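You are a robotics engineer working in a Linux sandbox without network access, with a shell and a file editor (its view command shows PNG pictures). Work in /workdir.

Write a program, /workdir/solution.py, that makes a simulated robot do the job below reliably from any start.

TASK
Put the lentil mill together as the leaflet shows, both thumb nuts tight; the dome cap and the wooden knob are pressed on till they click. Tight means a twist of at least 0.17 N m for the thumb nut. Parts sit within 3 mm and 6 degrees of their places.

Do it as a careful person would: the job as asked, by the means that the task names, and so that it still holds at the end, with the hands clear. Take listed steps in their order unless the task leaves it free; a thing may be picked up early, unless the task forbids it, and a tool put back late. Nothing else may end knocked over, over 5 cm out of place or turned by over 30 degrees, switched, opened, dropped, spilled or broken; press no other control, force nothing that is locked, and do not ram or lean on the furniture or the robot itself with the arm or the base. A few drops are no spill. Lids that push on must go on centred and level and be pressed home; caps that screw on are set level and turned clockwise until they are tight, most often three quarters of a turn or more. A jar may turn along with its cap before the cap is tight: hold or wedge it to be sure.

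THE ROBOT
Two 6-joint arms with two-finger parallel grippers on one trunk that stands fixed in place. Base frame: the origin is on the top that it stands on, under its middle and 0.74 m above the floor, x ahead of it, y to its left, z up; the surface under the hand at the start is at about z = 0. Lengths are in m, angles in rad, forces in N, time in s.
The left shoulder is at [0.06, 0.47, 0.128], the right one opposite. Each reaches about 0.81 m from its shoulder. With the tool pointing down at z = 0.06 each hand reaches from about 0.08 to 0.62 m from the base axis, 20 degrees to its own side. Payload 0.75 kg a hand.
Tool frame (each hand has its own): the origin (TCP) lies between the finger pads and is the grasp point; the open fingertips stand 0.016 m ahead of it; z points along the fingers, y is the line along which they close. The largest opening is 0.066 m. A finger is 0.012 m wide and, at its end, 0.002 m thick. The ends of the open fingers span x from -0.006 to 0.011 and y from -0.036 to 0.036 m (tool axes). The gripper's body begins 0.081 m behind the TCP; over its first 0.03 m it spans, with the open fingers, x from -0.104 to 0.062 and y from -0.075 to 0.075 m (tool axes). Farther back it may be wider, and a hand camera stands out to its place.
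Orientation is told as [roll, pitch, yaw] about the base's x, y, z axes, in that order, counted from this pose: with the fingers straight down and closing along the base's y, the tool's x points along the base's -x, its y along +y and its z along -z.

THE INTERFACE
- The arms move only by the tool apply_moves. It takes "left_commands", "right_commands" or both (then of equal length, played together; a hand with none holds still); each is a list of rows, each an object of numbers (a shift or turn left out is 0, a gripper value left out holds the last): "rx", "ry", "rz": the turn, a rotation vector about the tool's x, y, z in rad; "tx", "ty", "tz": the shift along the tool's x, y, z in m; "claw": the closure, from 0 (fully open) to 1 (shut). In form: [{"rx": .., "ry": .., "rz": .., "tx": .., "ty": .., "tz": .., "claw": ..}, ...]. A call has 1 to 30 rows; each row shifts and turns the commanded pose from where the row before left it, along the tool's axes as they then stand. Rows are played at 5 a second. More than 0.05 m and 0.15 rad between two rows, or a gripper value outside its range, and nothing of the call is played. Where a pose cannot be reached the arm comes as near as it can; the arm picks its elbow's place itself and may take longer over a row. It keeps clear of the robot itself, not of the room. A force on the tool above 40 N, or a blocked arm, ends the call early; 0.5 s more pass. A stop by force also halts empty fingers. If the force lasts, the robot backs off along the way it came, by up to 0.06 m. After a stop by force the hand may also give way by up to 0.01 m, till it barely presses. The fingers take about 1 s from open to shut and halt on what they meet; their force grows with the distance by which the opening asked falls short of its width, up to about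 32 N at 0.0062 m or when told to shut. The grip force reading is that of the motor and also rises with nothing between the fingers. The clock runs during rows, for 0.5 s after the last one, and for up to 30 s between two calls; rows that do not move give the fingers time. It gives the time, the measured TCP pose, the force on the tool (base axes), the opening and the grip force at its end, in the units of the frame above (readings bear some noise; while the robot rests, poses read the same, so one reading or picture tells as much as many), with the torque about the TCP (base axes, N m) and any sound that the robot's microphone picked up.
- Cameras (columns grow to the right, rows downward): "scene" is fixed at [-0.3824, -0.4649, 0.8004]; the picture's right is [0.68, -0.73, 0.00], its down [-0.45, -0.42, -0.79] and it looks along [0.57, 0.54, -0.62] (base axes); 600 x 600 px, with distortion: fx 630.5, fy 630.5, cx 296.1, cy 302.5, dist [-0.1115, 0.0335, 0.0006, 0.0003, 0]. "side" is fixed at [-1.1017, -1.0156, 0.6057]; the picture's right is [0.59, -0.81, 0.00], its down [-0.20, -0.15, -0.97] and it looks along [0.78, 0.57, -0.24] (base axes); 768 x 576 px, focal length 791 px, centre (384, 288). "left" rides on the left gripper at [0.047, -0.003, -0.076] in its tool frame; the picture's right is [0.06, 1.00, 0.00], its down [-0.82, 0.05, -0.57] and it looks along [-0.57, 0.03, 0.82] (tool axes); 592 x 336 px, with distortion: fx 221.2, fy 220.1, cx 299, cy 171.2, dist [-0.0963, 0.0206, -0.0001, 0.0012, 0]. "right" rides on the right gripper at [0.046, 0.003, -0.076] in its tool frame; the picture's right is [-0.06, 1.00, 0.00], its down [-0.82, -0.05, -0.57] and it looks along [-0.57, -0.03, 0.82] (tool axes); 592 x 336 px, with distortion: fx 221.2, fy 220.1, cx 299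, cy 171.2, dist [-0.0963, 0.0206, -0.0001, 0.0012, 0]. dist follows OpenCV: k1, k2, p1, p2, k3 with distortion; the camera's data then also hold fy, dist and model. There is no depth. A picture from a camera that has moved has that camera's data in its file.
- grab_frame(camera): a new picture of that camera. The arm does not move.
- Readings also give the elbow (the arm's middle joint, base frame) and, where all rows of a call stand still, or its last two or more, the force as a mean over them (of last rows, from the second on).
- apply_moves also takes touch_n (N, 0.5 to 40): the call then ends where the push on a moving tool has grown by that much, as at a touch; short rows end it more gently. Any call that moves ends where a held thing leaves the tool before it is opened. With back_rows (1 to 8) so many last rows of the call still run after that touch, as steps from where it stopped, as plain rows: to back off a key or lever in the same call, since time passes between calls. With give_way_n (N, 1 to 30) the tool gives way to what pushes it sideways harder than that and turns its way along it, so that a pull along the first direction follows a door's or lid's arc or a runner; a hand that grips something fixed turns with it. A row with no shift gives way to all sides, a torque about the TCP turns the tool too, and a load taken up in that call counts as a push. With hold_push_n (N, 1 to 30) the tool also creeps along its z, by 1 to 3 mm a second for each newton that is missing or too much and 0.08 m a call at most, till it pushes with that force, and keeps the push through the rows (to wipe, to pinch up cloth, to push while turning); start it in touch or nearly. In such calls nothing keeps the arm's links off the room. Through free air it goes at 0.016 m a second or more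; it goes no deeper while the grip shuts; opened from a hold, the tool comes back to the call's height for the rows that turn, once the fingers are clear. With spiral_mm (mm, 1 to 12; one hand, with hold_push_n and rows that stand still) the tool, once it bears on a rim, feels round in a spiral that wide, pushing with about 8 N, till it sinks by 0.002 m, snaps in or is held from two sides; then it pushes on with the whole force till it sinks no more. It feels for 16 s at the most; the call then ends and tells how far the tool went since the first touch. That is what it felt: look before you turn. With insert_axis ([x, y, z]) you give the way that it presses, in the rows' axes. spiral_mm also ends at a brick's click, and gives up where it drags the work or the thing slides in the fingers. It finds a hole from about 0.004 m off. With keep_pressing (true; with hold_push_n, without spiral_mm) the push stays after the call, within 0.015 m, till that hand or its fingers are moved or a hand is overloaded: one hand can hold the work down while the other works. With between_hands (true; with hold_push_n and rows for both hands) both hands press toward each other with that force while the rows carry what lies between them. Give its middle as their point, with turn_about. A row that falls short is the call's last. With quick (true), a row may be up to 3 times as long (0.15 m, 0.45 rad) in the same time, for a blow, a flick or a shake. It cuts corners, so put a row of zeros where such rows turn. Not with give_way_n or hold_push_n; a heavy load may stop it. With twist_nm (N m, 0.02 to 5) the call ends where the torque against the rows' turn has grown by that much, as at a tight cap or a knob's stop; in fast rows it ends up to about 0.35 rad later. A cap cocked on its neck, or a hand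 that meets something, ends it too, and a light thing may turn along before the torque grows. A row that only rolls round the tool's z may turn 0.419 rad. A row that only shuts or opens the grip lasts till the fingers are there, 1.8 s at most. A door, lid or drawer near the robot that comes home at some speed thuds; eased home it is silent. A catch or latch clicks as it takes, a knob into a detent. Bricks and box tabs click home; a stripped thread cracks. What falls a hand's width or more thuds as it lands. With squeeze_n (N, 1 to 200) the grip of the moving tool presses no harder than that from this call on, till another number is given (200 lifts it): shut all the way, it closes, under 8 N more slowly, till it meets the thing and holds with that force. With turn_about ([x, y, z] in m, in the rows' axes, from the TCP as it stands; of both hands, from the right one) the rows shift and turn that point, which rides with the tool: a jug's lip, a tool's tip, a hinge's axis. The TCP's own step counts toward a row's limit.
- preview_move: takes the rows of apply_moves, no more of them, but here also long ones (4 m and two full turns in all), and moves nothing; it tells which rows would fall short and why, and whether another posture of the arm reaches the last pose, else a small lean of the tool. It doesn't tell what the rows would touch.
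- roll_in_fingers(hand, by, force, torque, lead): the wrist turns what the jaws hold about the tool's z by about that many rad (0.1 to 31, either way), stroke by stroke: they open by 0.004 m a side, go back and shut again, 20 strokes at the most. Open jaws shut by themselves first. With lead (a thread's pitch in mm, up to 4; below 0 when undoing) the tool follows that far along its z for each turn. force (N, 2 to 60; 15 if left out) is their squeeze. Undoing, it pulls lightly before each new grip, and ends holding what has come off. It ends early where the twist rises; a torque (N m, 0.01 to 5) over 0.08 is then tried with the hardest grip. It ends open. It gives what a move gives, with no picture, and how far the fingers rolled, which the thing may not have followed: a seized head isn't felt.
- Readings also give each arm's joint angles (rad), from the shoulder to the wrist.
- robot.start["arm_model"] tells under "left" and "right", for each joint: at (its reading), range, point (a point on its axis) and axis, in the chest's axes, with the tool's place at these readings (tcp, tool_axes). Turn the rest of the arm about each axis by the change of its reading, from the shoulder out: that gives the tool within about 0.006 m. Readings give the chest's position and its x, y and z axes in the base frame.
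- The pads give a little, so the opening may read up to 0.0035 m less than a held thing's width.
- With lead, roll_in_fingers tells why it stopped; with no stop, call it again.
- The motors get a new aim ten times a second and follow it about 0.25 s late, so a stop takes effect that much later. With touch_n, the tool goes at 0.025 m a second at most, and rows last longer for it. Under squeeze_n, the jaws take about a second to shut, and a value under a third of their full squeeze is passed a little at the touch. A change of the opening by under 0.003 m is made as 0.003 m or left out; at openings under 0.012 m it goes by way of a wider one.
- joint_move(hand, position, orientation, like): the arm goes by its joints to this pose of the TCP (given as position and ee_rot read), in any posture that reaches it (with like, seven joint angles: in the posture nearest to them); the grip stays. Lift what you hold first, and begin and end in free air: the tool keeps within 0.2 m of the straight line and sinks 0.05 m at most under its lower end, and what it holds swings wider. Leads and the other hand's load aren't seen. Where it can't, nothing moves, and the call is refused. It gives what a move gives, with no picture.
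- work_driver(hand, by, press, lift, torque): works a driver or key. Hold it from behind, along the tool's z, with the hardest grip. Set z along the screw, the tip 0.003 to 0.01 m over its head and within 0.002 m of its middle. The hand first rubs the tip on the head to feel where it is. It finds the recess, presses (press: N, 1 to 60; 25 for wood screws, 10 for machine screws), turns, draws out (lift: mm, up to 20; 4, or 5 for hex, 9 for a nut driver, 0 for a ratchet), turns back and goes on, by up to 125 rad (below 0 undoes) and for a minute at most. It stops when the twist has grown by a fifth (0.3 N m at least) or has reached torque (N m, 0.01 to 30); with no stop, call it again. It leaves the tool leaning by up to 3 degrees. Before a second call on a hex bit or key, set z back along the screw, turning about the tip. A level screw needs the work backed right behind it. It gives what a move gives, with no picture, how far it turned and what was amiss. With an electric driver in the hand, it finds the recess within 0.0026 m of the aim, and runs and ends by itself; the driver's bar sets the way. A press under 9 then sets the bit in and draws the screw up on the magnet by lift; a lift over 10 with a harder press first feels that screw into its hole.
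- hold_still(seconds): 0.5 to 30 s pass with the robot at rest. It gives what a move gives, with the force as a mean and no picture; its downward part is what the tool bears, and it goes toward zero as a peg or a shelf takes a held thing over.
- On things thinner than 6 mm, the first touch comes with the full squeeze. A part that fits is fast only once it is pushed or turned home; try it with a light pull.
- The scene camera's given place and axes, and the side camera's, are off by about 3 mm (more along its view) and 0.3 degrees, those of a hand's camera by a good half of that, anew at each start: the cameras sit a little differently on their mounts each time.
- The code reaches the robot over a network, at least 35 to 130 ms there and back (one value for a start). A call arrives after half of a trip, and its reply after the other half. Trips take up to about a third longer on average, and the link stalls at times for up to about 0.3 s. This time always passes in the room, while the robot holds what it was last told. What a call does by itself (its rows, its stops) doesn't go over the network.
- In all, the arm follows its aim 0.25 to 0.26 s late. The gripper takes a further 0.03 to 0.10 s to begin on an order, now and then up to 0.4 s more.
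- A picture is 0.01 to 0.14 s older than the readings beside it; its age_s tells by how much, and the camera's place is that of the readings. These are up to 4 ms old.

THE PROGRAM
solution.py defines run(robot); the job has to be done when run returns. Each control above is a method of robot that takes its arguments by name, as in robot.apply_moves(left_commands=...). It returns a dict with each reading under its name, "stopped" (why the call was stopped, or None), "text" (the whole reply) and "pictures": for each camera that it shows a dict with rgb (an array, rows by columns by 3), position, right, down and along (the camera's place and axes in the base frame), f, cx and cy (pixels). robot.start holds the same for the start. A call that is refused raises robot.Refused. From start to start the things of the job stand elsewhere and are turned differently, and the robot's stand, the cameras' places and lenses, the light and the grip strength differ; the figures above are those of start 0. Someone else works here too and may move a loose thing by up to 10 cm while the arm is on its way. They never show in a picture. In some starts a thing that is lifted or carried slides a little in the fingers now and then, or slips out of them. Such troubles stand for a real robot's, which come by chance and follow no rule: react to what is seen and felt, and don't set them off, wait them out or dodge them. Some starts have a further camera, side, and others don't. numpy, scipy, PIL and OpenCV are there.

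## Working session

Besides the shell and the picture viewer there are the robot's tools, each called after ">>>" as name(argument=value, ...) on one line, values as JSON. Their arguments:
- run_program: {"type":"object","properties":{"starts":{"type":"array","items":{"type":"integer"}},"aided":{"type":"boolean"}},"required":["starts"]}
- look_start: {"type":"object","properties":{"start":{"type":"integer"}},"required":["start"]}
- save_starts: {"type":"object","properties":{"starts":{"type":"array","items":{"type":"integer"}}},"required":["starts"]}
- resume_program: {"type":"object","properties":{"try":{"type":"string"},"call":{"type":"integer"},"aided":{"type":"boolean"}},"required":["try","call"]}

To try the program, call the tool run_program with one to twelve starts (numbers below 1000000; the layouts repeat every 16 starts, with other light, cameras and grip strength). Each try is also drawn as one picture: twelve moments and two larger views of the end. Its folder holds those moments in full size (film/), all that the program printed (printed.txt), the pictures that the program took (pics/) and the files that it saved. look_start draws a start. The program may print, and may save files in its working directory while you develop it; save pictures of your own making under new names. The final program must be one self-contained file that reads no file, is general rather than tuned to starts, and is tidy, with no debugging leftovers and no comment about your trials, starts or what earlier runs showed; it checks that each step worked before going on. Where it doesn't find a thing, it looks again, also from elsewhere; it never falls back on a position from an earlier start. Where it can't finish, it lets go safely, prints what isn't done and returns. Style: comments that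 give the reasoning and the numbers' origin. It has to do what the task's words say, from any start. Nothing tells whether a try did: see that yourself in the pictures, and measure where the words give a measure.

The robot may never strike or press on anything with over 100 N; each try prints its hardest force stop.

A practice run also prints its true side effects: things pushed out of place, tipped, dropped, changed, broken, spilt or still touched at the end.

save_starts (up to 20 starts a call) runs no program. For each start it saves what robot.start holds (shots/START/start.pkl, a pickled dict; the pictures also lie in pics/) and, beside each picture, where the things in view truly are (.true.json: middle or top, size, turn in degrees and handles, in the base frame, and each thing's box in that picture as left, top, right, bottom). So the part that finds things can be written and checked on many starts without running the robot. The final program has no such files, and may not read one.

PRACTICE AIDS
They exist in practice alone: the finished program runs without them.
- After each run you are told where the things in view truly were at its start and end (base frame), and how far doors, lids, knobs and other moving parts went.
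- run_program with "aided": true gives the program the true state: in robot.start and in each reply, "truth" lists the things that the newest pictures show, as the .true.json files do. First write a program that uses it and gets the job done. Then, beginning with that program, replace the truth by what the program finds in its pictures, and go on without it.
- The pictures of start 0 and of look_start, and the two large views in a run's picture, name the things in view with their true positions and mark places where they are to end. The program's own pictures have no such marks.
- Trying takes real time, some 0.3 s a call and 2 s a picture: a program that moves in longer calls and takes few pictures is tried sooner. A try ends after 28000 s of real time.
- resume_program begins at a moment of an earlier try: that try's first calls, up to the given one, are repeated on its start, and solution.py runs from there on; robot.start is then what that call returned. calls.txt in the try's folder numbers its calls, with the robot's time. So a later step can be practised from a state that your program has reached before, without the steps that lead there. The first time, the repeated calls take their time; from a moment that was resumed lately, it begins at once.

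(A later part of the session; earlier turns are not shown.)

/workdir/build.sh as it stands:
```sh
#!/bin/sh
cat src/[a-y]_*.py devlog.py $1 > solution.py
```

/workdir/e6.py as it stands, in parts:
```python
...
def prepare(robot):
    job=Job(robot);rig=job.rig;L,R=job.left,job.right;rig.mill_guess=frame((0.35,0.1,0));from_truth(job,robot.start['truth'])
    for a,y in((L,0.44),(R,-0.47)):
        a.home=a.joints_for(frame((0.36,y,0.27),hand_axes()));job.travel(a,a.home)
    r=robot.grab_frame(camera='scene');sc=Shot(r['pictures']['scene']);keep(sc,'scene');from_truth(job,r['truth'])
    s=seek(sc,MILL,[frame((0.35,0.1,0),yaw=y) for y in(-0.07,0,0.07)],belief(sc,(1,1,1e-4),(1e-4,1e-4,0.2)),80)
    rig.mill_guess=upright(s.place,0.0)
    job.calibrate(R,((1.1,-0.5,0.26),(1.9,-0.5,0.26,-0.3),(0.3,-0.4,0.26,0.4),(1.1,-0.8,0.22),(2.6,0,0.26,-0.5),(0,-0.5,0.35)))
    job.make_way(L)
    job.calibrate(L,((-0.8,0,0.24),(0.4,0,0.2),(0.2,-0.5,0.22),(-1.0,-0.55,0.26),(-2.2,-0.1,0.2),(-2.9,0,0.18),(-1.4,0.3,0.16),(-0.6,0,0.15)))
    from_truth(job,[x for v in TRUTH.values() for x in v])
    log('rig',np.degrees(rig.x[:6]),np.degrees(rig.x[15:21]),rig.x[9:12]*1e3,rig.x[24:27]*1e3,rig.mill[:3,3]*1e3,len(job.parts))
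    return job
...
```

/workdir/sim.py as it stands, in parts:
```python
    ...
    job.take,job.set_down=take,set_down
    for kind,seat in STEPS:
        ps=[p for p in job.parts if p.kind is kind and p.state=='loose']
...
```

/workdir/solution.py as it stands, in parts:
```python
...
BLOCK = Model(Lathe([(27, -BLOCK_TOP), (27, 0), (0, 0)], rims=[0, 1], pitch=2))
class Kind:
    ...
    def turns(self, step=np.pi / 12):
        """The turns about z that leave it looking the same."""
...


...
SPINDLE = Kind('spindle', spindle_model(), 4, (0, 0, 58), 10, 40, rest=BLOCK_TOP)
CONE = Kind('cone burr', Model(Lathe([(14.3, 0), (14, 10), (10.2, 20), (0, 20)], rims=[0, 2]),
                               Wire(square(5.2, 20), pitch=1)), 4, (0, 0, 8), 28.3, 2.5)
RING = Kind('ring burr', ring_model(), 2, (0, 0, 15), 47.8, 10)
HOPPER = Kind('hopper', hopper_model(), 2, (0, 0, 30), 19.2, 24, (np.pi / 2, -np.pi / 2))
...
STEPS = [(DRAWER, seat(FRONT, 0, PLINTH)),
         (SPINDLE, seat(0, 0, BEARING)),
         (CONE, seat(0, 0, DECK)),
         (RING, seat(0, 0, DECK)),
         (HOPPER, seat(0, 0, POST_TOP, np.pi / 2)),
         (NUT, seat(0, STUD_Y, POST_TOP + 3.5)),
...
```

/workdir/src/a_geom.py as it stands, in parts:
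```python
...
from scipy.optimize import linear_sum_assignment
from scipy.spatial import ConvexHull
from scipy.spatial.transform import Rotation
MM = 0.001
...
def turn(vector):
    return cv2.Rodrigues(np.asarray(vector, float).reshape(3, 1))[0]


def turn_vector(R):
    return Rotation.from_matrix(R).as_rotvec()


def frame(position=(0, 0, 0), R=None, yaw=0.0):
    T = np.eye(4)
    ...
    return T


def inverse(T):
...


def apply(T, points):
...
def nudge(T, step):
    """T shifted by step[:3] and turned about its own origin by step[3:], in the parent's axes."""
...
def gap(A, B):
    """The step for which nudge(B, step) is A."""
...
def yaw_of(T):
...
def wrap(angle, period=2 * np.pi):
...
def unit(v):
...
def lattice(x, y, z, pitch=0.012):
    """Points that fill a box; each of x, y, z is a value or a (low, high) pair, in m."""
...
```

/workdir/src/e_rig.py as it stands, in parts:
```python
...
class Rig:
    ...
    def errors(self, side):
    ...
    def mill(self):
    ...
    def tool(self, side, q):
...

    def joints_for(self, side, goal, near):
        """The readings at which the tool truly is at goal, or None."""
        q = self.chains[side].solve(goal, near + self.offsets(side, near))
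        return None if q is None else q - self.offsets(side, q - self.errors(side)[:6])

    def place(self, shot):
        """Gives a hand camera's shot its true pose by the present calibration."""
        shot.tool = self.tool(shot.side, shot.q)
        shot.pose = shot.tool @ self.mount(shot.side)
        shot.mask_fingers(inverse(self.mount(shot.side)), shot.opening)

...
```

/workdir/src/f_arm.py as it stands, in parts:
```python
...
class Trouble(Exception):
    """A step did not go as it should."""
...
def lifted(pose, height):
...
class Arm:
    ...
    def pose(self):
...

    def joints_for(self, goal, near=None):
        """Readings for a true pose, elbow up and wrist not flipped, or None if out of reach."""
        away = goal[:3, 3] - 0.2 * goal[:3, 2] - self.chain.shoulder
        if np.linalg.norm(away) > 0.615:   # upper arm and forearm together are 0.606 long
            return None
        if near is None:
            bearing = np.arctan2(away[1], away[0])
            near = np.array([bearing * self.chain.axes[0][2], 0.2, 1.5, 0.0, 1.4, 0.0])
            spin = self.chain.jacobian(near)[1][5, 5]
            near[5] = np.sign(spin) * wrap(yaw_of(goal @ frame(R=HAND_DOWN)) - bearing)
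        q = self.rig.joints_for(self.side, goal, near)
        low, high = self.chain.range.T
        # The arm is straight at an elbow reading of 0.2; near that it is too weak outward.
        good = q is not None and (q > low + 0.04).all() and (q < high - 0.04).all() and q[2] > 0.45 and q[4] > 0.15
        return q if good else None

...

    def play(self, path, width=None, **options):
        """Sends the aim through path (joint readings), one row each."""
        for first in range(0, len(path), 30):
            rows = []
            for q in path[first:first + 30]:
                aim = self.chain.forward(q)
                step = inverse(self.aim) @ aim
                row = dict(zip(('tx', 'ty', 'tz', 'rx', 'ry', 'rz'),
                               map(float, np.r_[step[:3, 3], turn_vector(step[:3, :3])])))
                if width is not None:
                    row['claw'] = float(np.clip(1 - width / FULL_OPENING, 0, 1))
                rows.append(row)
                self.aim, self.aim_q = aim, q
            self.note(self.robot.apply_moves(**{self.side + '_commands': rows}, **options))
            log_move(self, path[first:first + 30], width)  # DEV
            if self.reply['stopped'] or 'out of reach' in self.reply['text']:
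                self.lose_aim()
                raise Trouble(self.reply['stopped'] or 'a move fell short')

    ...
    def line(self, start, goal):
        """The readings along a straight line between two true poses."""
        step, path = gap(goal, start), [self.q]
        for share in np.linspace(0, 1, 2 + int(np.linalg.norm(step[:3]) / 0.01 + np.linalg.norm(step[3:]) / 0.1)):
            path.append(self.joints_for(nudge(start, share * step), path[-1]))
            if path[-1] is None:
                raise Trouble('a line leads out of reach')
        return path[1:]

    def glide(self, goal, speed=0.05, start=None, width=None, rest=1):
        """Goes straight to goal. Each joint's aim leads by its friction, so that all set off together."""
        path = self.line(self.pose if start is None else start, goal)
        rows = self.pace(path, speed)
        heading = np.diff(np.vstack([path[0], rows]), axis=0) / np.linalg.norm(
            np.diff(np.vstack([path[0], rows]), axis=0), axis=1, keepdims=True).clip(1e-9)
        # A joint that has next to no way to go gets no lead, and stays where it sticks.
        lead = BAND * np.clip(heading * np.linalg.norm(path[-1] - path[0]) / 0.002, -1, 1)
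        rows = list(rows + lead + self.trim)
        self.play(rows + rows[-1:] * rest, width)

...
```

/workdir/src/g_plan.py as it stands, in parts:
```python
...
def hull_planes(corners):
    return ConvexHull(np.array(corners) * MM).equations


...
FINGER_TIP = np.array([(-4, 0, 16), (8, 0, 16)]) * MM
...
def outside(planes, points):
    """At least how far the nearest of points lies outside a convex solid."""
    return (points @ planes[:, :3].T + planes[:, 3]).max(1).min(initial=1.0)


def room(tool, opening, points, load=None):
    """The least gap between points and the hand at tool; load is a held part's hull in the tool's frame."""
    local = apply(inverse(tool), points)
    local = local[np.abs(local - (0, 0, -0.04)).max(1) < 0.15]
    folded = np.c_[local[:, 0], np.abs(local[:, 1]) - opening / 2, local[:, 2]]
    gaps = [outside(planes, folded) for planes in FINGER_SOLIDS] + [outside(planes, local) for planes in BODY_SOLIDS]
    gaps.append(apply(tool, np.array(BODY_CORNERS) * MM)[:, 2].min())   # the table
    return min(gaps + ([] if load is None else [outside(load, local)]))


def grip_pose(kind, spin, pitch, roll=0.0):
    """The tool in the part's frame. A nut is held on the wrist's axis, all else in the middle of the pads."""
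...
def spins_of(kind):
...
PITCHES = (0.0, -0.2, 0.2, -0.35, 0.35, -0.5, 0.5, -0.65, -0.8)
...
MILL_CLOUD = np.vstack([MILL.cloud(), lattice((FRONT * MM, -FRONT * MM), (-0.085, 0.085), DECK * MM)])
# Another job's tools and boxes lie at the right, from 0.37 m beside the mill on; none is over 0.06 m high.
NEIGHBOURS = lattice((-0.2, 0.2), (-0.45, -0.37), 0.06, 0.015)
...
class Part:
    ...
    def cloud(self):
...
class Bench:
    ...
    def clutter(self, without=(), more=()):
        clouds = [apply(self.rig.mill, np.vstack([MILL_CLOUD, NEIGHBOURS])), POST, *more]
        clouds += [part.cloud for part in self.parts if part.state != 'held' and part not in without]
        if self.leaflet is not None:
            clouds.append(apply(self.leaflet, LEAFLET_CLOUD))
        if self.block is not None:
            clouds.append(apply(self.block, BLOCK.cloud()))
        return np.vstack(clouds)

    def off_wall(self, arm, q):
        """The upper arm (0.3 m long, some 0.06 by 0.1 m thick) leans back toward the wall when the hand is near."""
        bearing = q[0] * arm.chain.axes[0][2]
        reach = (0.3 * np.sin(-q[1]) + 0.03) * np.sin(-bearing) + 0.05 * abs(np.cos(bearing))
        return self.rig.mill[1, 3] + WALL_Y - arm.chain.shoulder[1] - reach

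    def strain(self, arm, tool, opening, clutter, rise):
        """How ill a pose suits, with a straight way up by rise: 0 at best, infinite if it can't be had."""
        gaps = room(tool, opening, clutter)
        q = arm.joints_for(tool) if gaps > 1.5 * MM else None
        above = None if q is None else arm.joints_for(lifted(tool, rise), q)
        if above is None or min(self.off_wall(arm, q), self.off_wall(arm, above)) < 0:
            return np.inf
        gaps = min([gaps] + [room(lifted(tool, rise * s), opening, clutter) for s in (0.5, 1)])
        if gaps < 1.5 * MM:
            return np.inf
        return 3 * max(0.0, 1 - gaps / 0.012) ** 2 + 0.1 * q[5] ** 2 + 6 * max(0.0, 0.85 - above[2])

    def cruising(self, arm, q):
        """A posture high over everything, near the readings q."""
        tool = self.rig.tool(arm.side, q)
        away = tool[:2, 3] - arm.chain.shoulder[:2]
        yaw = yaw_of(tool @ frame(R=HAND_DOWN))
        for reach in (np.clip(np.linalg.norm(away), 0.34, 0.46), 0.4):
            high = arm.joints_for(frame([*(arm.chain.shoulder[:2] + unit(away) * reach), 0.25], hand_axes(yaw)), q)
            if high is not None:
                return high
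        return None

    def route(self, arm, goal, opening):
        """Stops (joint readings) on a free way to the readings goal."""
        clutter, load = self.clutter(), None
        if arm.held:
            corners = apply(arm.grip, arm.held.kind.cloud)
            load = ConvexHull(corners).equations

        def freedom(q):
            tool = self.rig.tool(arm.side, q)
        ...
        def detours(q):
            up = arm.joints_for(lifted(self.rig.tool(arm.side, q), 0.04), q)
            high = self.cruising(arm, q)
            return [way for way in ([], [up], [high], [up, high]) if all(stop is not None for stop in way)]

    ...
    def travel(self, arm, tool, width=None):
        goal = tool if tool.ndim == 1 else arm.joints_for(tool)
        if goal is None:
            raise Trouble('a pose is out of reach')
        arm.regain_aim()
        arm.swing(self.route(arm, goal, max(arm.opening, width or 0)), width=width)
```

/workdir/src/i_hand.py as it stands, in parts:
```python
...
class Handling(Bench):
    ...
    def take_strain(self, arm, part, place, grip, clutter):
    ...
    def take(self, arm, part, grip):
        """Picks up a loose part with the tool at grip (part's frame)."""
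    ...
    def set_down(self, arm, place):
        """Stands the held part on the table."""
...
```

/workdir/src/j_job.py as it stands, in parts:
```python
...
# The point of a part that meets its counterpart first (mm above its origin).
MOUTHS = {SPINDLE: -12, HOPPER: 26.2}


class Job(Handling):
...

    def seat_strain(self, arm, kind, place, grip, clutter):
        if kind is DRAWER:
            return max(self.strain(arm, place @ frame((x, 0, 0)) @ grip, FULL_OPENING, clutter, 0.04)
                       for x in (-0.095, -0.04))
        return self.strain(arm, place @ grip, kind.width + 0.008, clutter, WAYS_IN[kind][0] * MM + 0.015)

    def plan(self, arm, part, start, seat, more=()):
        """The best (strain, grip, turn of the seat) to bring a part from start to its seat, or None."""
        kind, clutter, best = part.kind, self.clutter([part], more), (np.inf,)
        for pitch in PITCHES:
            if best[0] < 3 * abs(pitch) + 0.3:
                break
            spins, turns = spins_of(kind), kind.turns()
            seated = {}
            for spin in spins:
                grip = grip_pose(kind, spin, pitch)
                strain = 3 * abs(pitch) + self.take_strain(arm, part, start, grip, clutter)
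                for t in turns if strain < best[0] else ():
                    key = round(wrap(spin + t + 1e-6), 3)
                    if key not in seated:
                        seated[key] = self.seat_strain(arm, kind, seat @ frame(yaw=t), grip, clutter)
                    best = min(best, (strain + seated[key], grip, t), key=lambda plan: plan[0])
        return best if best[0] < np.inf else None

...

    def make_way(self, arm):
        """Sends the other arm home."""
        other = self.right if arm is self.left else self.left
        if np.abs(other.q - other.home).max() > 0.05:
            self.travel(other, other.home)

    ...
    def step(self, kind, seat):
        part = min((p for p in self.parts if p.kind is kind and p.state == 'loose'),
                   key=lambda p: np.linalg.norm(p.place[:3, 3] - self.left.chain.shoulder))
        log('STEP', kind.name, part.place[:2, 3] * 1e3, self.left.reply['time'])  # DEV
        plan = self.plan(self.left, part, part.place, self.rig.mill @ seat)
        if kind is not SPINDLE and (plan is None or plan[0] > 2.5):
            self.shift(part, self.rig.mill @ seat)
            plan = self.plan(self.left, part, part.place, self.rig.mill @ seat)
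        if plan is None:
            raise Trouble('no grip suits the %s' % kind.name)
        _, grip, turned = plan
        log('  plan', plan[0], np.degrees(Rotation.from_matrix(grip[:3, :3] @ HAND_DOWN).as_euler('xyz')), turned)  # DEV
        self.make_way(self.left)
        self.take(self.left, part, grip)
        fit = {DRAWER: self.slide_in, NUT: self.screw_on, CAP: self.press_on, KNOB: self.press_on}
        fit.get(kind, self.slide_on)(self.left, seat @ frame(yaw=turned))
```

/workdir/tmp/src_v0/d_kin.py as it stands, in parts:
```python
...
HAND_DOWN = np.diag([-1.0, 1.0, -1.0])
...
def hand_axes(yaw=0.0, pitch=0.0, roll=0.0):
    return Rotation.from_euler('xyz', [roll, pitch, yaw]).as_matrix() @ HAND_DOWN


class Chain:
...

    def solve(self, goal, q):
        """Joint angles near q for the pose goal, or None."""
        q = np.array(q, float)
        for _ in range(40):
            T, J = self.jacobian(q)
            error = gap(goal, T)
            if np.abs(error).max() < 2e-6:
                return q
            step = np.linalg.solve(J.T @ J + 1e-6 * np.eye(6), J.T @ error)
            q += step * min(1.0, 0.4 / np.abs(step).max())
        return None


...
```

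```bash
cd /workdir
python - <<'EOF'
s=open('src/a_geom.py').read()
s=s.replace('''def turn_vector(R):
    return Rotation.from_matrix(R).as_rotvec()
''','''def turn_vector(R):
    sine = np.array([R[2, 1] - R[1, 2], R[0, 2] - R[2, 0], R[1, 0] - R[0, 1]]) / 2
    size, cosine = np.sqrt(sine @ sine), (np.trace(R) - 1) / 2
    return sine * np.arctan2(size, cosine) / (size + 1e-300) if cosine > -0.9 else Rotation.from_matrix(R).as_rotvec()
''')
open('src/a_geom.py','w').write(s)
s=open('src/d_kin.py').read()
s=s.replace('''    return Rotation.from_euler('xyz', [roll, pitch, yaw]).as_matrix() @ HAND_DOWN
''','''    return turn((0, 0, yaw)) @ turn((0, pitch, 0)) @ turn((roll, 0, 0)) @ HAND_DOWN
''')
s=s.replace('''    def solve(self, goal, q):''','''    def outline(self, goal):
        """Joint angles for the pose goal in closed form, elbow up and wrist not flipped, or None.

        The lengths are those of the arm model: the elbow lies 0.3 m up and 0.0595 m ahead of the
        shoulder, the wrist 0.3 m from the elbow and the TCP 0.1997 m from the wrist.
        """
        upper, bend, fore = np.hypot(0.3, 0.0595), np.arctan2(0.0595, 0.3), 0.3
        x, y, z = goal[:3, 3] - 0.1997 * goal[:3, 2] - self.shoulder
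        cosine = (x * x + y * y + z * z - upper ** 2 - fore ** 2) / (2 * upper * fore)
        if abs(cosine) >= 1:
            return None
        bearing, fold = np.arctan2(y, x), np.arccos(cosine)
        shoulder = np.arctan2(np.hypot(x, y), z) - np.arctan2(fore * np.sin(fold), upper + fore * cosine) - bend
        M = turn((0, -shoulder - fold - bend, 0)) @ turn((0, 0, -bearing)) @ goal[:3, :3]
        return np.array([-bearing, shoulder, fold + bend, -np.arctan2(M[1, 2], M[0, 2]),
                         np.arccos(np.clip(M[2, 2], -1, 1)), -np.arctan2(M[2, 1], -M[2, 0])])

    def solve(self, goal, q):''')
open('src/d_kin.py','w').write(s)
s=open('src/e_rig.py').read()
a=s.index('    def joints_for(self, side, goal, near):');b=s.index('    def place(self, shot):')
s=s[:a]+s[b:]
open('src/e_rig.py','w').write(s)
s=open('src/f_arm.py').read()
a=s.index('    def joints_for(self, goal, near=None):');b=s.index('    def play(self')
s=s[:a]+'''    def rough(self, goal):
        """Readings for a true pose, good to a millimetre or two, or None if out of reach."""
        q = self.chain.outline(goal)
        if q is None:
            return None
        q -= self.rig.errors(self.side)[:6]
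        low, high = self.chain.range.T
        # The arm is straight at an elbow reading of 0.2; near that it is too weak outward.
        good = (q > low + 0.04).all() and (q < high - 0.04).all() and q[2] > 0.42 and q[4] > 0.15 and abs(q[3]) < 1.6
        return q if good else None

    def need(self, goal):
        """The exact readings for a true pose."""
        q = self.rough(goal)
        if q is not None:
            offsets = self.rig.offsets(self.side, q)
            q = self.chain.solve(goal, q + offsets)
        if q is None:
            raise Trouble('a pose is out of reach')
        return q - offsets

'''+s[b:]
a=s.index("        step, path = gap(goal, start), [self.q]");b=s.index('    def glide(self')
s=s[:a]+'''        step = gap(goal, start)
        count = 2 + int(np.linalg.norm(step[:3]) / 0.01 + np.linalg.norm(step[3:]) / 0.1)
        path = np.array([self.need(nudge(start, share * step)) for share in np.linspace(0, 1, count)])
        if np.abs(np.diff(path, axis=0)).max() > 1:
            raise Trouble('a line leads across the end of the wrist\\'s range')
        return path

'''+s[b:]
open('src/f_arm.py','w').write(s)
s=open('src/g_plan.py').read()
s=s.replace("    return ConvexHull(np.array(corners) * MM).equations","    return np.unique(ConvexHull(np.array(corners) * MM).equations.round(6), axis=0)")
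s=s.replace("    return (points @ planes[:, :3].T + planes[:, 3]).max(1).min(initial=1.0)","    return (planes[:, :3] @ points + planes[:, 3:]).max(0).min(initial=1.0)")
s=s.replace('''    local = apply(inverse(tool), points)
    local = local[np.abs(local - (0, 0, -0.04)).max(1) < 0.15]
    folded = np.c_[local[:, 0], np.abs(local[:, 1]) - opening / 2, local[:, 2]]
''','''    local = tool[:3, :3].T @ (points - tool[:3, 3]).T
    local = local[:, (local[0] ** 2 + local[1] ** 2 < 0.15 ** 2) & (local[2] < (0.04 if load is None else 0.13))]
    folded = np.array([local[0], np.abs(local[1]) - opening / 2, local[2]])
''')
s=s.replace('"""At least how far the nearest of points lies outside a convex solid."""','"""At least how far the nearest of points (3 by n) lies outside a convex solid."""')
a=s.index("        gaps = room(tool, opening, clutter)\n");b=s.index('    def cruising(self')
s=s[:a]+'''        q, above = arm.rough(tool), arm.rough(lifted(tool, rise))
        if q is None or above is None or min(self.off_wall(arm, q), self.off_wall(arm, above)) < 0:
            return np.inf
        # What lies lower than the fingertips is no matter.
        clutter = clutter[clutter[:, 2] > apply(tool, FINGER_TIP)[:, 2].min() - 1.2 * MM]
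        gaps = 1.0
        for share in (0, 0.5, 1):
            gaps = min(gaps, room(lifted(tool, rise * share), opening, clutter))
            if gaps < 1.5 * MM:
                return np.inf
        return 3 * max(0.0, 1 - gaps / 0.009) ** 2 + 0.02 * q[5] ** 4 + 5 * max(0.0, 0.8 - above[2])

'''+s[b:]
s=s.replace("arm.joints_for(frame([*(arm.chain.shoulder[:2] + unit(away) * reach), 0.25], hand_axes(yaw)), q)","arm.rough(frame([*(arm.chain.shoulder[:2] + unit(away) * reach), 0.25], hand_axes(yaw)))")
s=s.replace("            if high is not None:\n                return high\n","            if high is not None:\n                return np.r_[high[:5], q[5]]\n").replace("        yaw = yaw_of(tool @ frame(R=HAND_DOWN))\n        for reach in (np.clip(np.linalg.norm(away), 0.34, 0.46), 0.4):\n","XX")
a=s.index("    def cruising(self");b=s.index("    def route(self")
s=s[:a]+'''    def cruising(self, arm, q):
        """A posture high over everything, near the readings q."""
        away = (self.rig.tool(arm.side, q)[:3, 3] - arm.chain.shoulder) * (1, 1, 0)
        spot = arm.chain.shoulder + unit(away) * np.clip(np.linalg.norm(away), 0.35, 0.46)
        return np.r_[arm.rough(frame([*spot[:2], 0.25], hand_axes(np.arctan2(away[1], away[0]))))[:5], q[5]]

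'''+s[b:]
s=s.replace("arm.joints_for(lifted(self.rig.tool(arm.side, q), 0.04), q)","arm.rough(lifted(self.rig.tool(arm.side, q), 0.04))")
s=s.replace('''        goal = tool if tool.ndim == 1 else arm.joints_for(tool)
        if goal is None:
            raise Trouble('a pose is out of reach')
''','''        goal = tool if tool.ndim == 1 else arm.need(tool)
''')
s=s.replace("        bearing = q[0] * arm.chain.axes[0][2]\n        reach = (0.3 * np.sin(-q[1]) + 0.03) * np.sin(-bearing) + 0.05 * abs(np.cos(bearing))","        reach = (0.3 * np.sin(-q[1]) + 0.03) * np.sin(q[0]) + 0.05 * abs(np.cos(q[0]))")
s=s.replace("BLOCK.cloud()","BLOCK_CLOUD").replace("# Another job's","BLOCK_CLOUD = BLOCK.cloud()\n# Another job's")
open('src/g_plan.py','w').write(s)
s=open('src/j_job.py').read()
a=s.index("    def plan(self, arm, part, start, seat, more=()):");b=s.index("    def make_way(self")
s=s[:a]+'''    def best_grip(self, arm, part, start, end, turns, end_strain, clutter, known):
        """The best (strain, grip, place) to carry a part from start to end, there turned by one of turns.

        known keeps the strains at the start from call to call.
        """
        best = (np.inf, None, None)
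        for pitch in PITCHES:
            if best[0] < LEAN_COST * abs(pitch) + 0.2:
                break
            at_end = {}
            for spin in spins_of(part.kind):
                if (pitch, spin) not in known:
                    grip = grip_pose(part.kind, spin, pitch)
                    known[pitch, spin] = LEAN_COST * abs(pitch) + self.take_strain(arm, part, start, grip, clutter), grip
                strain, grip = known[pitch, spin]
                for t in turns if strain < best[0] else ():
                    place = end @ frame(yaw=t)
                    key = round(wrap(spin + t + 1e-6), 3), 0 if part.kind.spins is None else spin
                    if key not in at_end:
                        at_end[key] = end_strain(arm, part, place, grip, clutter)
                    best = min(best, (strain + at_end[key], grip, place), key=lambda plan: plan[0])
        return best

    def plan(self, arm, part, start, seat, more=()):
        """The best (strain, grip, place) to bring a part from start to its seat; more is what will be in the way."""
        return self.best_grip(arm, part, start, self.rig.mill @ seat, part.kind.turns(), self.seat_strain,
                              self.clutter([part], more), {})

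    def spots(self, part, lane):
        """Free places on the table, those nearest to the middle between the arms first."""
        clutter = self.clutter([part], [lane])
        tree = cKDTree(clutter[clutter[:, 2] < 0.13, :2])
        places = lattice((0.14, 0.46), (-0.12, 0.42), 0.0, 0.02)
        spare = tree.query(places[:, :2])[0] - np.hypot(*part.kind.cloud.T[:2]).max()
        cost = np.linalg.norm(places - (0.22, 0.04, 0), axis=1) - 2 * np.minimum(spare, 0.05)
        spots = []
        for index in np.argsort(cost):
            if spare[index] > 0.012 and all(np.linalg.norm(places[index] - spot) > 0.035 for spot in spots):
                spots.append(places[index])
        return spots

    def plan_shift(self, part, seat, more=(), lane=np.zeros((0, 3))):
        """The best (strain, arm, grip, place) to carry a part to where the left hand can take it on from."""
        clutter, known, best = self.clutter([part]), {self.left: {}, self.right: {}}, (np.inf,)
        for number, spot in enumerate(self.spots(part, lane)[:25]):
            if best[0] < 1 + 0.3 * number:
                break
            for arm in known:
                strain, grip, place = self.best_grip(arm, part, part.place, frame(spot), np.arange(12) * np.pi / 6,
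                                                     self.take_strain, clutter, known[arm])
                if strain < best[0]:
                    strain += self.plan(self.left, part, place, seat, more)[0]
                    best = min(best, (strain, arm, grip, place), key=lambda plan: plan[0])
        return best

    def shift(self, part, plan):
        _, arm, grip, place = plan
        log('  shift', arm.side, plan[0], place[:2, 3] * 1e3)  # DEV
        self.make_way(arm)
        self.take(arm, part, grip)
        self.set_down(arm, place)

'''+s[b:]
s=s.replace("    def seat_strain(self, arm, kind, place, grip, clutter):\n","    def seat_strain(self, arm, part, place, grip, clutter):\n        kind = part.kind\n")
a=s.index("        plan = self.plan(self.left, part, part.place, self.rig.mill @ seat)\n        if kind is not");b=s.index("        log('  plan'")
s=s[:a]+'''        strain, grip, place = self.plan(self.left, part, part.place, seat)
        if kind is not SPINDLE and strain > 1.2:
            detour = self.plan_shift(part, seat)
            if detour[0] + 0.5 < strain:
                self.shift(part, detour)
                strain, grip, place = self.plan(self.left, part, part.place, seat)
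        if grip is None:
            raise Trouble('no grip suits the %s' % kind.name)
'''+s[b:]
s=s.replace("log('  plan', plan[0], np.degrees(Rotation.from_matrix(grip[:3, :3] @ HAND_DOWN).as_euler('xyz')), turned)","log('  plan', strain, [np.degrees(Rotation.from_matrix((p @ grip)[:3, :3] @ HAND_DOWN).as_euler('xyz'))[1:] for p in (part.place, place)])")
s=s.replace("(self.left, seat @ frame(yaw=turned))","(self.left, inverse(self.rig.mill) @ place)")
s=s.replace("MOUTHS = {SPINDLE: -12, HOPPER: 26.2}\n","MOUTHS = {SPINDLE: -12, HOPPER: 26.2}\nLEAN_COST = 3.0   # strain per rad of the hand's lean\n")
open('src/j_job.py','w').write(s)
s=open('src/a_geom.py').read()
s=s.replace("import ConvexHull","import ConvexHull, cKDTree")
open('src/a_geom.py','w').write(s)
s=open('e6.py').read().replace("a.joints_for(","a.need(");open('e6.py','w').write(s)
s=open('sim.py').read()
a=s.index("    for kind,seat in STEPS:")
s=s[:a]+'''    for f in('slide_in','screw_on','press_on','slide_on'):
        def fit(arm,seat): p=arm.held;p.place,p.state,arm.held=job.rig.mill@seat,'fitted',None;out[-1]+='|'
        setattr(job,f,fit)
    def log(*a):
        if a[0] in('  plan','  shift'): out.append(f'{a[1] if a[0]=="  plan" else a[2]:.1f}')
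    for kind,seat in STEPS:
        out.append(kind.name.split()[kind in(CONE,RING) and 0 or -1][:4])
        ps=[p for p in job.parts if p.kind is kind and p.state=='loose']
        if not ps: out.append('?');continue
        try: job.step(kind,seat)
        except Trouble: p=min(ps,key=lambda p: np.linalg.norm(p.place[:3, 3] - job.left.chain.shoulder));out.append('FAIL(%d,%d)'%tuple(p.place[:2,3]*1e3));p.place,p.state=job.rig.mill@seat,'fitted'
    print(n,f'{time.time()-t0:.0f}s',' '.join(out),flush=True)
'''
open('sim.py','w').write(s)
EOF
export OPENBLAS_NUM_THREADS=1; ./build.sh e6.py; (timeout 280 python sim.py "range(0,16,2)" > tmp/s0.txt 2>&1 & timeout 280 python sim.py "range(1,16,2)" > tmp/s1.txt 2>&1; wait); cat tmp/s0.txt tmp/s1.txt
```

```text
0 1s draw 1.3 <l11| spin 1.1 <l-20| burr 2.0 <l0| burr 0.0 <l0| hopp 0.7 <l0| nut 0.0 <l0| nut 0.0 <l0| coll 1.1 <l-20| cran 0.3 <l0| cap 0.1 <r0 220,40> 0.0 <l0| knob 1.2 <l-20|
2 2s draw 1.2 <l11| spin 2.0 <l-37| burr 2.8 <l-11| burr 0.0 <l0| hopp 1.6 <l-11| nut 0.0 <l0| nut 0.6 <l-11| coll 1.4 <l-20| cran 0.6 <r0 160,20> 0.2 <l0| cap 1.2 <l-20| knob 0.6 <r0 200,40> 0.6 <l-11|
4 2s draw 1.6 <l-20| spin 2.0 <l-37| burr 2.0 <l0| burr 0.6 <l-11| hopp 0.8 <l0| nut 0.6 <l0| nut 0.8 <l-11| coll 0.8 <r11 220,40> 0.1 <l0| cran 1.4 <r0 160,60> 1.0 <l0| cap FAIL(449,135) knob 1.5 <r0 220,40> 0.6 <l-11|
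6 3s draw 1.2 <l11| spin 2.1 <l-37| burr 2.0 <r0 160,80> 2.0 <l0| burr 0.3 <l0| hopp 0.6 <l0| nut 1.1 <l20| nut 0.6 <l-11| coll 0.2 <r0 220,40> 0.1 <l0| cran 0.6 <r0 160,40> 0.2 <l0| cap 0.2 <r0 220,40> 0.1 <l0| knob 3.4 <l-29|
8 2s draw 1.3 <l11| spin 0.2 <l0| burr 2.5 <l0| burr 0.0 <l0| hopp 0.6 <l0| nut 0.0 <l0| nut 0.0 <l0| coll 0.0 <r0 220,60> 0.0 <l0| cran 0.2 <l0| cap 0.6 <l-11| knob 0.0 <l0|
10 1s draw 1.3 <l11| spin 1.5 <l-29| burr 2.0 <r0 140,40> 2.0 <l0| burr 0.0 <l0| hopp 0.7 <l0| nut 0.7 <l11| nut 1.1 <l-20| coll 0.0 <l0| cran 1.4 <r0 160,-40> 1.0 <l0| cap 0.0 <l0| knob 0.6 <l0 220,40> 0.6 <l-11|
12 1s draw 1.4 <l11| spin 1.5 <l-29| burr 2.0 <r0 160,40> 2.0 <l0| burr 0.6 <r-11 180,100> 0.0 <l0| hopp 1.8 <l11| nut 0.0 <l0| nut 0.7 <l0| coll 0.2 <r0 220,40> 0.1 <l0| cran 0.9 <l-11| cap 0.0 <l0| knob 0.6 <r0 220,40> 0.6 <l-11|
14 1s draw 2.7 <l-11| spin 2.0 <l-37| burr 2.0 <l0| burr 0.0 <l0| hopp 0.6 <l0| nut 0.7 <l0| nut 0.0 <l0| coll 0.3 <l0| cran 0.7 <r0 160,60> 0.2 <l0| cap 0.1 <r0 220,40> 0.0 <l0| knob 0.0 <r0 220,40> 0.0 <l0|
1 1s draw 1.6 <l-20| spin 2.0 <l-37| burr 2.0 <r0 160,40> 2.0 <l0| burr 0.0 <l0| hopp 0.7 <l0| nut 0.0 <l0| nut 0.5 <l0| coll 0.1 <l0| cran 1.2 <r0 160,40> 0.2 <l0| cap 0.6 <l-11| knob 0.6 <r0 220,40> 0.6 <l-11|
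3 2s draw 1.5 <l0 140,-80> 1.4 <l11| spin 1.1 <l-20| burr 2.1 <l0| burr 0.0 <r0 200,-40> 0.0 <l0| hopp 0.7 <l0| nut 0.0 <l0| nut 0.5 <l0| coll 0.4 <r0 240,20> 0.2 <l0| cran 1.1 <l0| cap 0.5 <r0 220,40> 0.1 <l0| knob 0.6 <r0 220,40> 0.6 <l-11|
5 1s draw 1.5 <l11| spin 2.2 <l-37| burr 2.0 <l0| burr 0.1 <l0| hopp 0.6 <l0| nut 0.2 <l0| nut 0.4 <l0| coll 0.0 <l0| cran 1.4 <r0 160,40> 1.0 <l0| cap 0.2 <r0 220,40> 0.1 <l0| knob 0.6 <r0 220,40> 0.6 <l-11|
7 1s draw 2.4 <l-11| spin 2.0 <l-37| burr 2.0 <l0 140,100> 2.0 <l0| burr 0.0 <l0| hopp 0.7 <l0| nut 0.0 <l0| nut 0.1 <l0| coll 0.0 <r0 200,40> 0.0 <l0| cran 0.9 <r0 140,100> 0.2 <l0| cap 1.1 <l-20| knob 0.6 <l-11|
9 2s draw FAIL(233,231) spin 1.5 <l-29| burr 2.4 <l0| burr 0.7 <r-11 200,120> 0.0 <l0| hopp 0.7 <l0| nut 0.0 <l0| nut 0.8 <l0| coll 0.2 <r0 220,40> 0.1 <l0| cran 0.9 <r0 160,100> 0.2 <l0| cap 0.2 <r0 220,40> 0.1 <l0| knob 0.6 <l-11|
11 2s draw 1.3 <l0 280,280> 1.2 <l11| spin 2.0 <l-37| burr 2.0 <l0| burr 0.6 <l-11| hopp 0.6 <l0| nut 0.1 <l0| nut 0.6 <l-11| coll 0.3 <l0| cran FAIL(245,-264) cap 0.0 <r0 220,40> 0.0 <l0| knob 0.6 <r0 220,40> 0.6 <l-11|
13 1s draw 2.7 <l11| spin 2.3 <l-37| burr 2.0 <r0 140,20> 2.0 <l0| burr 0.1 <l0| hopp 0.6 <l0| nut 0.0 <l0| nut 0.6 <l-11| coll 0.6 <l-11| cran 0.9 <r0 160,40> 0.2 <l0| cap 0.6 <l-11| knob 0.6 <r0 200,40> 0.6 <l-11|
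15 1s draw 1.2 <l11| spin 1.5 <l-29| burr 2.0 <l0| burr 0.0 <l0| hopp 0.6 <l0| nut 0.0 <l0| nut 0.6 <l-11| coll 0.0 <l0| cran 0.6 <r0 160,40> 0.2 <l0| cap 0.0 <r0 220,40> 0.0 <l0| knob 0.6 <r0 220,40> 0.6 <l-11|
```

>>> run_program(starts=[0,8,15,5], aided=true)

```text
start 0: the program crashed; ended at 17 s after 8 calls; force stops 0; side effects: none; picture: runs/007_start0/film.png
truly, at the start (base frame, m): flour drawer middle [0.232, 0.301, 0.019], turned 39.0 degrees; spindle middle [0.405, -0.025, 0.059], turned -88.0 degrees; cone burr middle [0.136, -0.068, 0.01], turned 87.0 degrees; ring burr middle [0.275, -0.045, 0.01], turned 70.0 degrees; hopper middle [0.475, 0.406, 0.018], turned -176.0 degrees; spacer collar middle [0.122, -0.147, 0.005], turned 171.0 degrees; mill crank middle [0.164, 0.097, 0.013], turned 18.0 degrees; thumb nut middle [0.208, 0.186, 0.008], turned -146.0 degrees; thumb nut middle [0.363, 0.484, 0.008], turned 163.0 degrees; dome cap middle [0.396, -0.205, 0.007], turned -145.0 degrees; wooden knob middle [0.357, -0.094, 0.015], turned -97.0 degrees; mung bean box middle [0.308, -0.441, 0.02], turned -88.0 degrees; red pepper tin middle [0.232, -0.441, 0.02], turned -90.0 degrees; wheat box middle [0.382, -0.441, 0.02], turned -92.0 degrees; brown carton left bottom flap middle [0.258, -0.595, 0.011], turned to 0.0 degrees (shut 90.0, open 0.0); brown carton left wall middle [0.35, -0.595, 0.011], turned to 2.0 degrees (shut 90.0, open 0.0)
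truly, at the end (base frame, m): flour drawer middle [0.232, 0.301, 0.019], turned 39.0 degrees; spindle middle [0.405, -0.025, 0.059], turned -88.0 degrees; cone burr middle [0.136, -0.068, 0.01], turned 87.0 degrees; ring burr middle [0.275, -0.045, 0.01], turned 70.0 degrees; hopper middle [0.475, 0.406, 0.018], turned -176.0 degrees; spacer collar middle [0.122, -0.147, 0.005], turned 171.0 degrees; mill crank middle [0.164, 0.097, 0.013], turned 18.0 degrees; thumb nut middle [0.208, 0.186, 0.008], turned -146.0 degrees; thumb nut middle [0.363, 0.484, 0.008], turned 163.0 degrees; dome cap middle [0.396, -0.205, 0.007], turned -145.0 degrees; wooden knob middle [0.357, -0.094, 0.015], turned -97.0 degrees; spindle block middle [0.405, -0.025, 0.009], turned -88.0 degrees; mill leaflet middle [0.593, 0.077, 0.133], turned -96.0 degrees; red tape gun middle [0.364, -0.315, 0.029], turned 0.0 degrees
truly, parts that move: brown carton left bottom flap turns from 90 (shut) to 0 (open) degrees: 0 at the start, 0 to 0 on the way, 0 at the end; brown carton left wall turns from 90 (shut) to 0 (open) degrees: 2 at the start, 2 to 2 on the way, 2 at the end
Traceback (most recent call last):
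  File "solution.py", line 1552, in run
    job=prepare(robot)
  File "solution.py", line 1545, in prepare
    job.calibrate(R,((1.1,-0.5,0.26),(1.9,-0.5,0.26,-0.3),(0.3,-0.4,0.26,0.4),(1.1,-0.8,0.22),(2.6,0,0.26,-0.5),(0,-0.5,0.35)))
    ~~~~~~~~~~~~~^^^^^^^^^^^^^^^^^^^^^^^^^^^^^^^^^^^^^^^^^^^^^^^^^^^^^^^^^^^^^^^^^^^^^^^^^^^^^^^^^^^^^^^^^^^^^^^^^^^^^^^^^^^^^^
  File "solution.py", line 1261, in calibrate
    shot = self.view(arm, self.rig.mill[:3, 3] + DECK * MM * UP, *view)
  File "solution.py", line 1256, in view
    self.travel(arm, tool, FULL_OPENING)
    ~~~~~~~~~~~^^^^^^^^^^^^^^^^^^^^^^^^^
  File "solution.py", line 1089, in travel
    arm.swing(self.route(arm, goal, max(arm.opening, width or 0)), width=width)
    ~~~~~~~~~^^^^^^^^^^^^^^^^^^^^^^^^^^^^^^^^^^^^^^^^^^^^^^^^^^^^^^^^^^^^^^^^^^
  File "solution.py", line 866, in swing
    self.play(list(self.pace(path, speed)) + [path[-1]] * 2, width)
    ~~~~~~~~~^^^^^^^^^^^^^^^^^^^^^^^^^^^^^^^^^^^^^^^^^^^^^^^^^^^^^^
  File "solution.py", line 832, in play
    raise Trouble(self.reply['stopped'] or 'a move fell short')
<run_path>.Trouble: a move fell short

start 8: the program crashed; ended at 16 s after 8 calls; force stops 0; side effects: none; picture: runs/007_start8/film.png
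truly, at the start (base frame, m): flour drawer middle [0.158, 0.227, 0.019], turned -49.0 degrees; spindle middle [0.307, -0.009, 0.059], turned -108.0 degrees; cone burr middle [0.454, 0.055, 0.01], turned -156.0 degrees; ring burr middle [0.449, 0.17, 0.01], turned 155.0 degrees; hopper middle [0.231, 0.397, 0.018], turned -133.0 degrees; spacer collar middle [0.412, -0.138, 0.005], turned -126.0 degrees; mill crank middle [0.207, -0.014, 0.013], turned -5.0 degrees; thumb nut middle [0.37, 0.372, 0.008], turned -115.0 degrees; thumb nut middle [0.478, 0.26, 0.008], turned -65.0 degrees; dome cap middle [0.206, -0.118, 0.007], turned -128.0 degrees; wooden knob middle [0.181, 0.122, 0.015], turned -169.0 degrees; mung bean box middle [0.308, -0.391, 0.02], turned -88.0 degrees; red pepper tin middle [0.232, -0.391, 0.02], turned -90.0 degrees; brown carton left bottom flap middle [0.258, -0.545, 0.011], turned to 0.0 degrees (shut 90.0, open 0.0); wheat box middle [0.382, -0.391, 0.02], turned -92.0 degrees; brown carton left wall middle [0.35, -0.545, 0.011], turned to 2.0 degrees (shut 90.0, open 0.0)
truly, at the end (base frame, m): flour drawer middle [0.158, 0.227, 0.019], turned -49.0 degrees; spindle middle [0.307, -0.009, 0.059], turned -108.0 degrees; cone burr middle [0.454, 0.055, 0.01], turned -156.0 degrees; ring burr middle [0.449, 0.17, 0.01], turned 155.0 degrees; hopper middle [0.231, 0.397, 0.018], turned -133.0 degrees; spacer collar middle [0.412, -0.138, 0.005], turned -126.0 degrees; mill crank middle [0.207, -0.014, 0.013], turned -5.0 degrees; thumb nut middle [0.37, 0.372, 0.008], turned -115.0 degrees; thumb nut middle [0.478, 0.26, 0.008], turned -65.0 degrees; dome cap middle [0.206, -0.118, 0.007], turned -128.0 degrees; wooden knob middle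 [0.181, 0.122, 0.015], turned -169.0 degrees; spindle block middle [0.307, -0.009, 0.009], turned -108.0 degrees; mill leaflet middle [0.62, 0.238, 0.133], turned -93.0 degrees; red tape gun middle [0.364, -0.265, 0.029], turned 0.0 degrees
truly, parts that move: brown carton left bottom flap turns from 90 (shut) to 0 (open) degrees: 0 at the start, 0 to 0 on the way, 0 at the end; brown carton left wall turns from 90 (shut) to 0 (open) degrees: 2 at the start, 2 to 2 on the way, 2 at the end; brown carton left top flap turns from 90 (shut) to 0 (open) degrees: 0 at the start, 0 to 0 on the way, 0 at the end
Traceback (most recent call last):
  File "solution.py", line 1552, in run
    job=prepare(robot)
  File "solution.py", line 1545, in prepare
    job.calibrate(R,((1.1,-0.5,0.26),(1.9,-0.5,0.26,-0.3),(0.3,-0.4,0.26,0.4),(1.1,-0.8,0.22),(2.6,0,0.26,-0.5),(0,-0.5,0.35)))
    ~~~~~~~~~~~~~^^^^^^^^^^^^^^^^^^^^^^^^^^^^^^^^^^^^^^^^^^^^^^^^^^^^^^^^^^^^^^^^^^^^^^^^^^^^^^^^^^^^^^^^^^^^^^^^^^^^^^^^^^^^^^
  File "solution.py", line 1261, in calibrate
    shot = self.view(arm, self.rig.mill[:3, 3] + DECK * MM * UP, *view)
  File "solution.py", line 1256, in view
    self.travel(arm, tool, FULL_OPENING)
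    ~~~~~~~~~~~^^^^^^^^^^^^^^^^^^^^^^^^^
  File "solution.py", line 1089, in travel
    arm.swing(self.route(arm, goal, max(arm.opening, width or 0)), width=width)
    ~~~~~~~~~^^^^^^^^^^^^^^^^^^^^^^^^^^^^^^^^^^^^^^^^^^^^^^^^^^^^^^^^^^^^^^^^^^
  File "solution.py", line 866, in swing
    self.play(list(self.pace(path, speed)) + [path[-1]] * 2, width)
    ~~~~~~~~~^^^^^^^^^^^^^^^^^^^^^^^^^^^^^^^^^^^^^^^^^^^^^^^^^^^^^^
  File "solution.py", line 832, in play
    raise Trouble(self.reply['stopped'] or 'a move fell short')
<run_path>.Trouble: a move fell short

start 15: the program crashed; ended at 17 s after 8 calls; force stops 0; side effects: none; picture: runs/007_start15/film.png
truly, at the start (base frame, m): flour drawer middle [0.21, 0.224, 0.019], turned 2.0 degrees; spindle middle [0.395, -0.07, 0.059], turned -86.0 degrees; cone burr middle [0.376, 0.238, 0.01], turned 65.0 degrees; ring burr middle [0.089, -0.069, 0.01], turned 1.0 degrees; hopper middle [0.273, 0.387, 0.018], turned -97.0 degrees; spacer collar middle [0.167, 0.073, 0.005], turned 146.0 degrees; mill crank middle [0.376, -0.219, 0.013], turned -143.0 degrees; thumb nut middle [0.44, 0.353, 0.008], turned -31.0 degrees; thumb nut middle [0.17, 0.135, 0.008], turned -49.0 degrees; dome cap middle [0.542, -0.195, 0.007], turned 44.0 degrees; wooden knob middle [0.309, -0.148, 0.015], turned -154.0 degrees; mung bean box middle [0.308, -0.491, 0.02], turned -88.0 degrees; red pepper tin middle [0.232, -0.491, 0.02], turned -90.0 degrees; wheat box middle [0.382, -0.491, 0.02], turned -92.0 degrees; red tape gun middle [0.364, -0.365, 0.029], turned 0.0 degrees; mill leaflet middle [0.595, 0.098, 0.133], turned -87.0 degrees
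truly, at the end (base frame, m): flour drawer middle [0.21, 0.224, 0.019], turned 2.0 degrees; spindle middle [0.395, -0.07, 0.059], turned -86.0 degrees; cone burr middle [0.376, 0.238, 0.01], turned 65.0 degrees; ring burr middle [0.089, -0.069, 0.01], turned 1.0 degrees; hopper middle [0.273, 0.387, 0.018], turned -97.0 degrees; spacer collar middle [0.167, 0.073, 0.005], turned 146.0 degrees; mill crank middle [0.376, -0.219, 0.013], turned -143.0 degrees; thumb nut middle [0.44, 0.353, 0.008], turned -31.0 degrees; thumb nut middle [0.17, 0.135, 0.008], turned -49.0 degrees; dome cap middle [0.542, -0.195, 0.007], turned 44.0 degrees; wooden knob middle [0.309, -0.148, 0.015], turned -154.0 degrees; spindle block middle [0.395, -0.07, 0.009], turned -86.0 degrees; mill leaflet middle [0.595, 0.098, 0.133], turned -87.0 degrees; red tape gun middle [0.364, -0.365, 0.029], turned 0.0 degrees
Traceback (most recent call last):
  File "solution.py", line 1552, in run
    job=prepare(robot)
  File "solution.py", line 1545, in prepare
    job.calibrate(R,((1.1,-0.5,0.26),(1.9,-0.5,0.26,-0.3),(0.3,-0.4,0.26,0.4),(1.1,-0.8,0.22),(2.6,0,0.26,-0.5),(0,-0.5,0.35)))
    ~~~~~~~~~~~~~^^^^^^^^^^^^^^^^^^^^^^^^^^^^^^^^^^^^^^^^^^^^^^^^^^^^^^^^^^^^^^^^^^^^^^^^^^^^^^^^^^^^^^^^^^^^^^^^^^^^^^^^^^^^^^
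  File "solution.py", line 1261, in calibrate
    shot = self.view(arm, self.rig.mill[:3, 3] + DECK * MM * UP, *view)
  File "solution.py", line 1256, in view
    self.travel(arm, tool, FULL_OPENING)
    ~~~~~~~~~~~^^^^^^^^^^^^^^^^^^^^^^^^^
  File "solution.py", line 1089, in travel
    arm.swing(self.route(arm, goal, max(arm.opening, width or 0)), width=width)
    ~~~~~~~~~^^^^^^^^^^^^^^^^^^^^^^^^^^^^^^^^^^^^^^^^^^^^^^^^^^^^^^^^^^^^^^^^^^
  File "solution.py", line 866, in swing
    self.play(list(self.pace(path, speed)) + [path[-1]] * 2, width)
    ~~~~~~~~~^^^^^^^^^^^^^^^^^^^^^^^^^^^^^^^^^^^^^^^^^^^^^^^^^^^^^^
  File "solution.py", line 832, in play
    raise Trouble(self.reply['stopped'] or 'a move fell short')
<run_path>.Trouble: a move fell short

start 5: the program crashed; ended at 19 s after 8 calls; force stops 0; side effects: none; picture: runs/007_start5/film.png
truly, at the start (base frame, m): flour drawer middle [0.187, 0.189, 0.019], turned -106.0 degrees; spindle middle [0.404, -0.115, 0.059], turned -63.0 degrees; cone burr middle [0.438, 0.117, 0.01], turned 85.0 degrees; ring burr middle [0.097, 0.025, 0.01], turned -84.0 degrees; hopper middle [0.338, 0.375, 0.018], turned -124.0 degrees; spacer collar middle [0.249, -0.02, 0.005], turned 177.0 degrees; mill crank middle [0.293, -0.204, 0.013], turned 92.0 degrees; thumb nut middle [0.288, 0.225, 0.008], turned 163.0 degrees; thumb nut middle [0.195, -0.012, 0.008], turned -151.0 degrees; dome cap middle [0.527, -0.212, 0.007], turned 142.0 degrees; wooden knob middle [0.357, -0.213, 0.015], turned -6.0 degrees; spindle block middle [0.404, -0.115, 0.009], turned -63.0 degrees; red tape gun middle [0.364, -0.365, 0.029], turned 0.0 degrees; mill leaflet middle [0.62, 0.122, 0.133], turned -89.0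 degrees; mung bean box middle [0.308, -0.491, 0.02], turned -88.0 degrees; wheat box middle [0.382, -0.491, 0.02], turned -92.0 degrees
truly, at the end (base frame, m): flour drawer middle [0.187, 0.189, 0.019], turned -106.0 degrees; spindle middle [0.404, -0.115, 0.059], turned -63.0 degrees; cone burr middle [0.438, 0.117, 0.01], turned 85.0 degrees; ring burr middle [0.097, 0.025, 0.01], turned -84.0 degrees; hopper middle [0.338, 0.375, 0.018], turned -124.0 degrees; spacer collar middle [0.249, -0.02, 0.005], turned 177.0 degrees; mill crank middle [0.293, -0.204, 0.013], turned 92.0 degrees; thumb nut middle [0.288, 0.225, 0.008], turned 163.0 degrees; thumb nut middle [0.195, -0.012, 0.008], turned -151.0 degrees; dome cap middle [0.527, -0.212, 0.007], turned 142.0 degrees; wooden knob middle [0.357, -0.213, 0.015], turned -6.0 degrees; spindle block middle [0.404, -0.115, 0.009], turned -63.0 degrees; mill leaflet middle [0.62, 0.122, 0.133], turned -89.0 degrees; red tape gun middle [0.364, -0.365, 0.029], turned 0.0 degrees
Traceback (most recent call last):
  File "solution.py", line 1552, in run
    job=prepare(robot)
  File "solution.py", line 1545, in prepare
    job.calibrate(R,((1.1,-0.5,0.26),(1.9,-0.5,0.26,-0.3),(0.3,-0.4,0.26,0.4),(1.1,-0.8,0.22),(2.6,0,0.26,-0.5),(0,-0.5,0.35)))
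    ~~~~~~~~~~~~~^^^^^^^^^^^^^^^^^^^^^^^^^^^^^^^^^^^^^^^^^^^^^^^^^^^^^^^^^^^^^^^^^^^^^^^^^^^^^^^^^^^^^^^^^^^^^^^^^^^^^^^^^^^^^^
  File "solution.py", line 1261, in calibrate
    shot = self.view(arm, self.rig.mill[:3, 3] + DECK * MM * UP, *view)
  File "solution.py", line 1256, in view
    self.travel(arm, tool, FULL_OPENING)
    ~~~~~~~~~~~^^^^^^^^^^^^^^^^^^^^^^^^^
  File "solution.py", line 1089, in travel
    arm.swing(self.route(arm, goal, max(arm.opening, width or 0)), width=width)
    ~~~~~~~~~^^^^^^^^^^^^^^^^^^^^^^^^^^^^^^^^^^^^^^^^^^^^^^^^^^^^^^^^^^^^^^^^^^
  File "solution.py", line 866, in swing
    self.play(list(self.pace(path, speed)) + [path[-1]] * 2, width)
    ~~~~~~~~~^^^^^^^^^^^^^^^^^^^^^^^^^^^^^^^^^^^^^^^^^^^^^^^^^^^^^^
  File "solution.py", line 832, in play
    raise Trouble(self.reply['stopped'] or 'a move fell short')
<run_path>.Trouble: a move fell short
```

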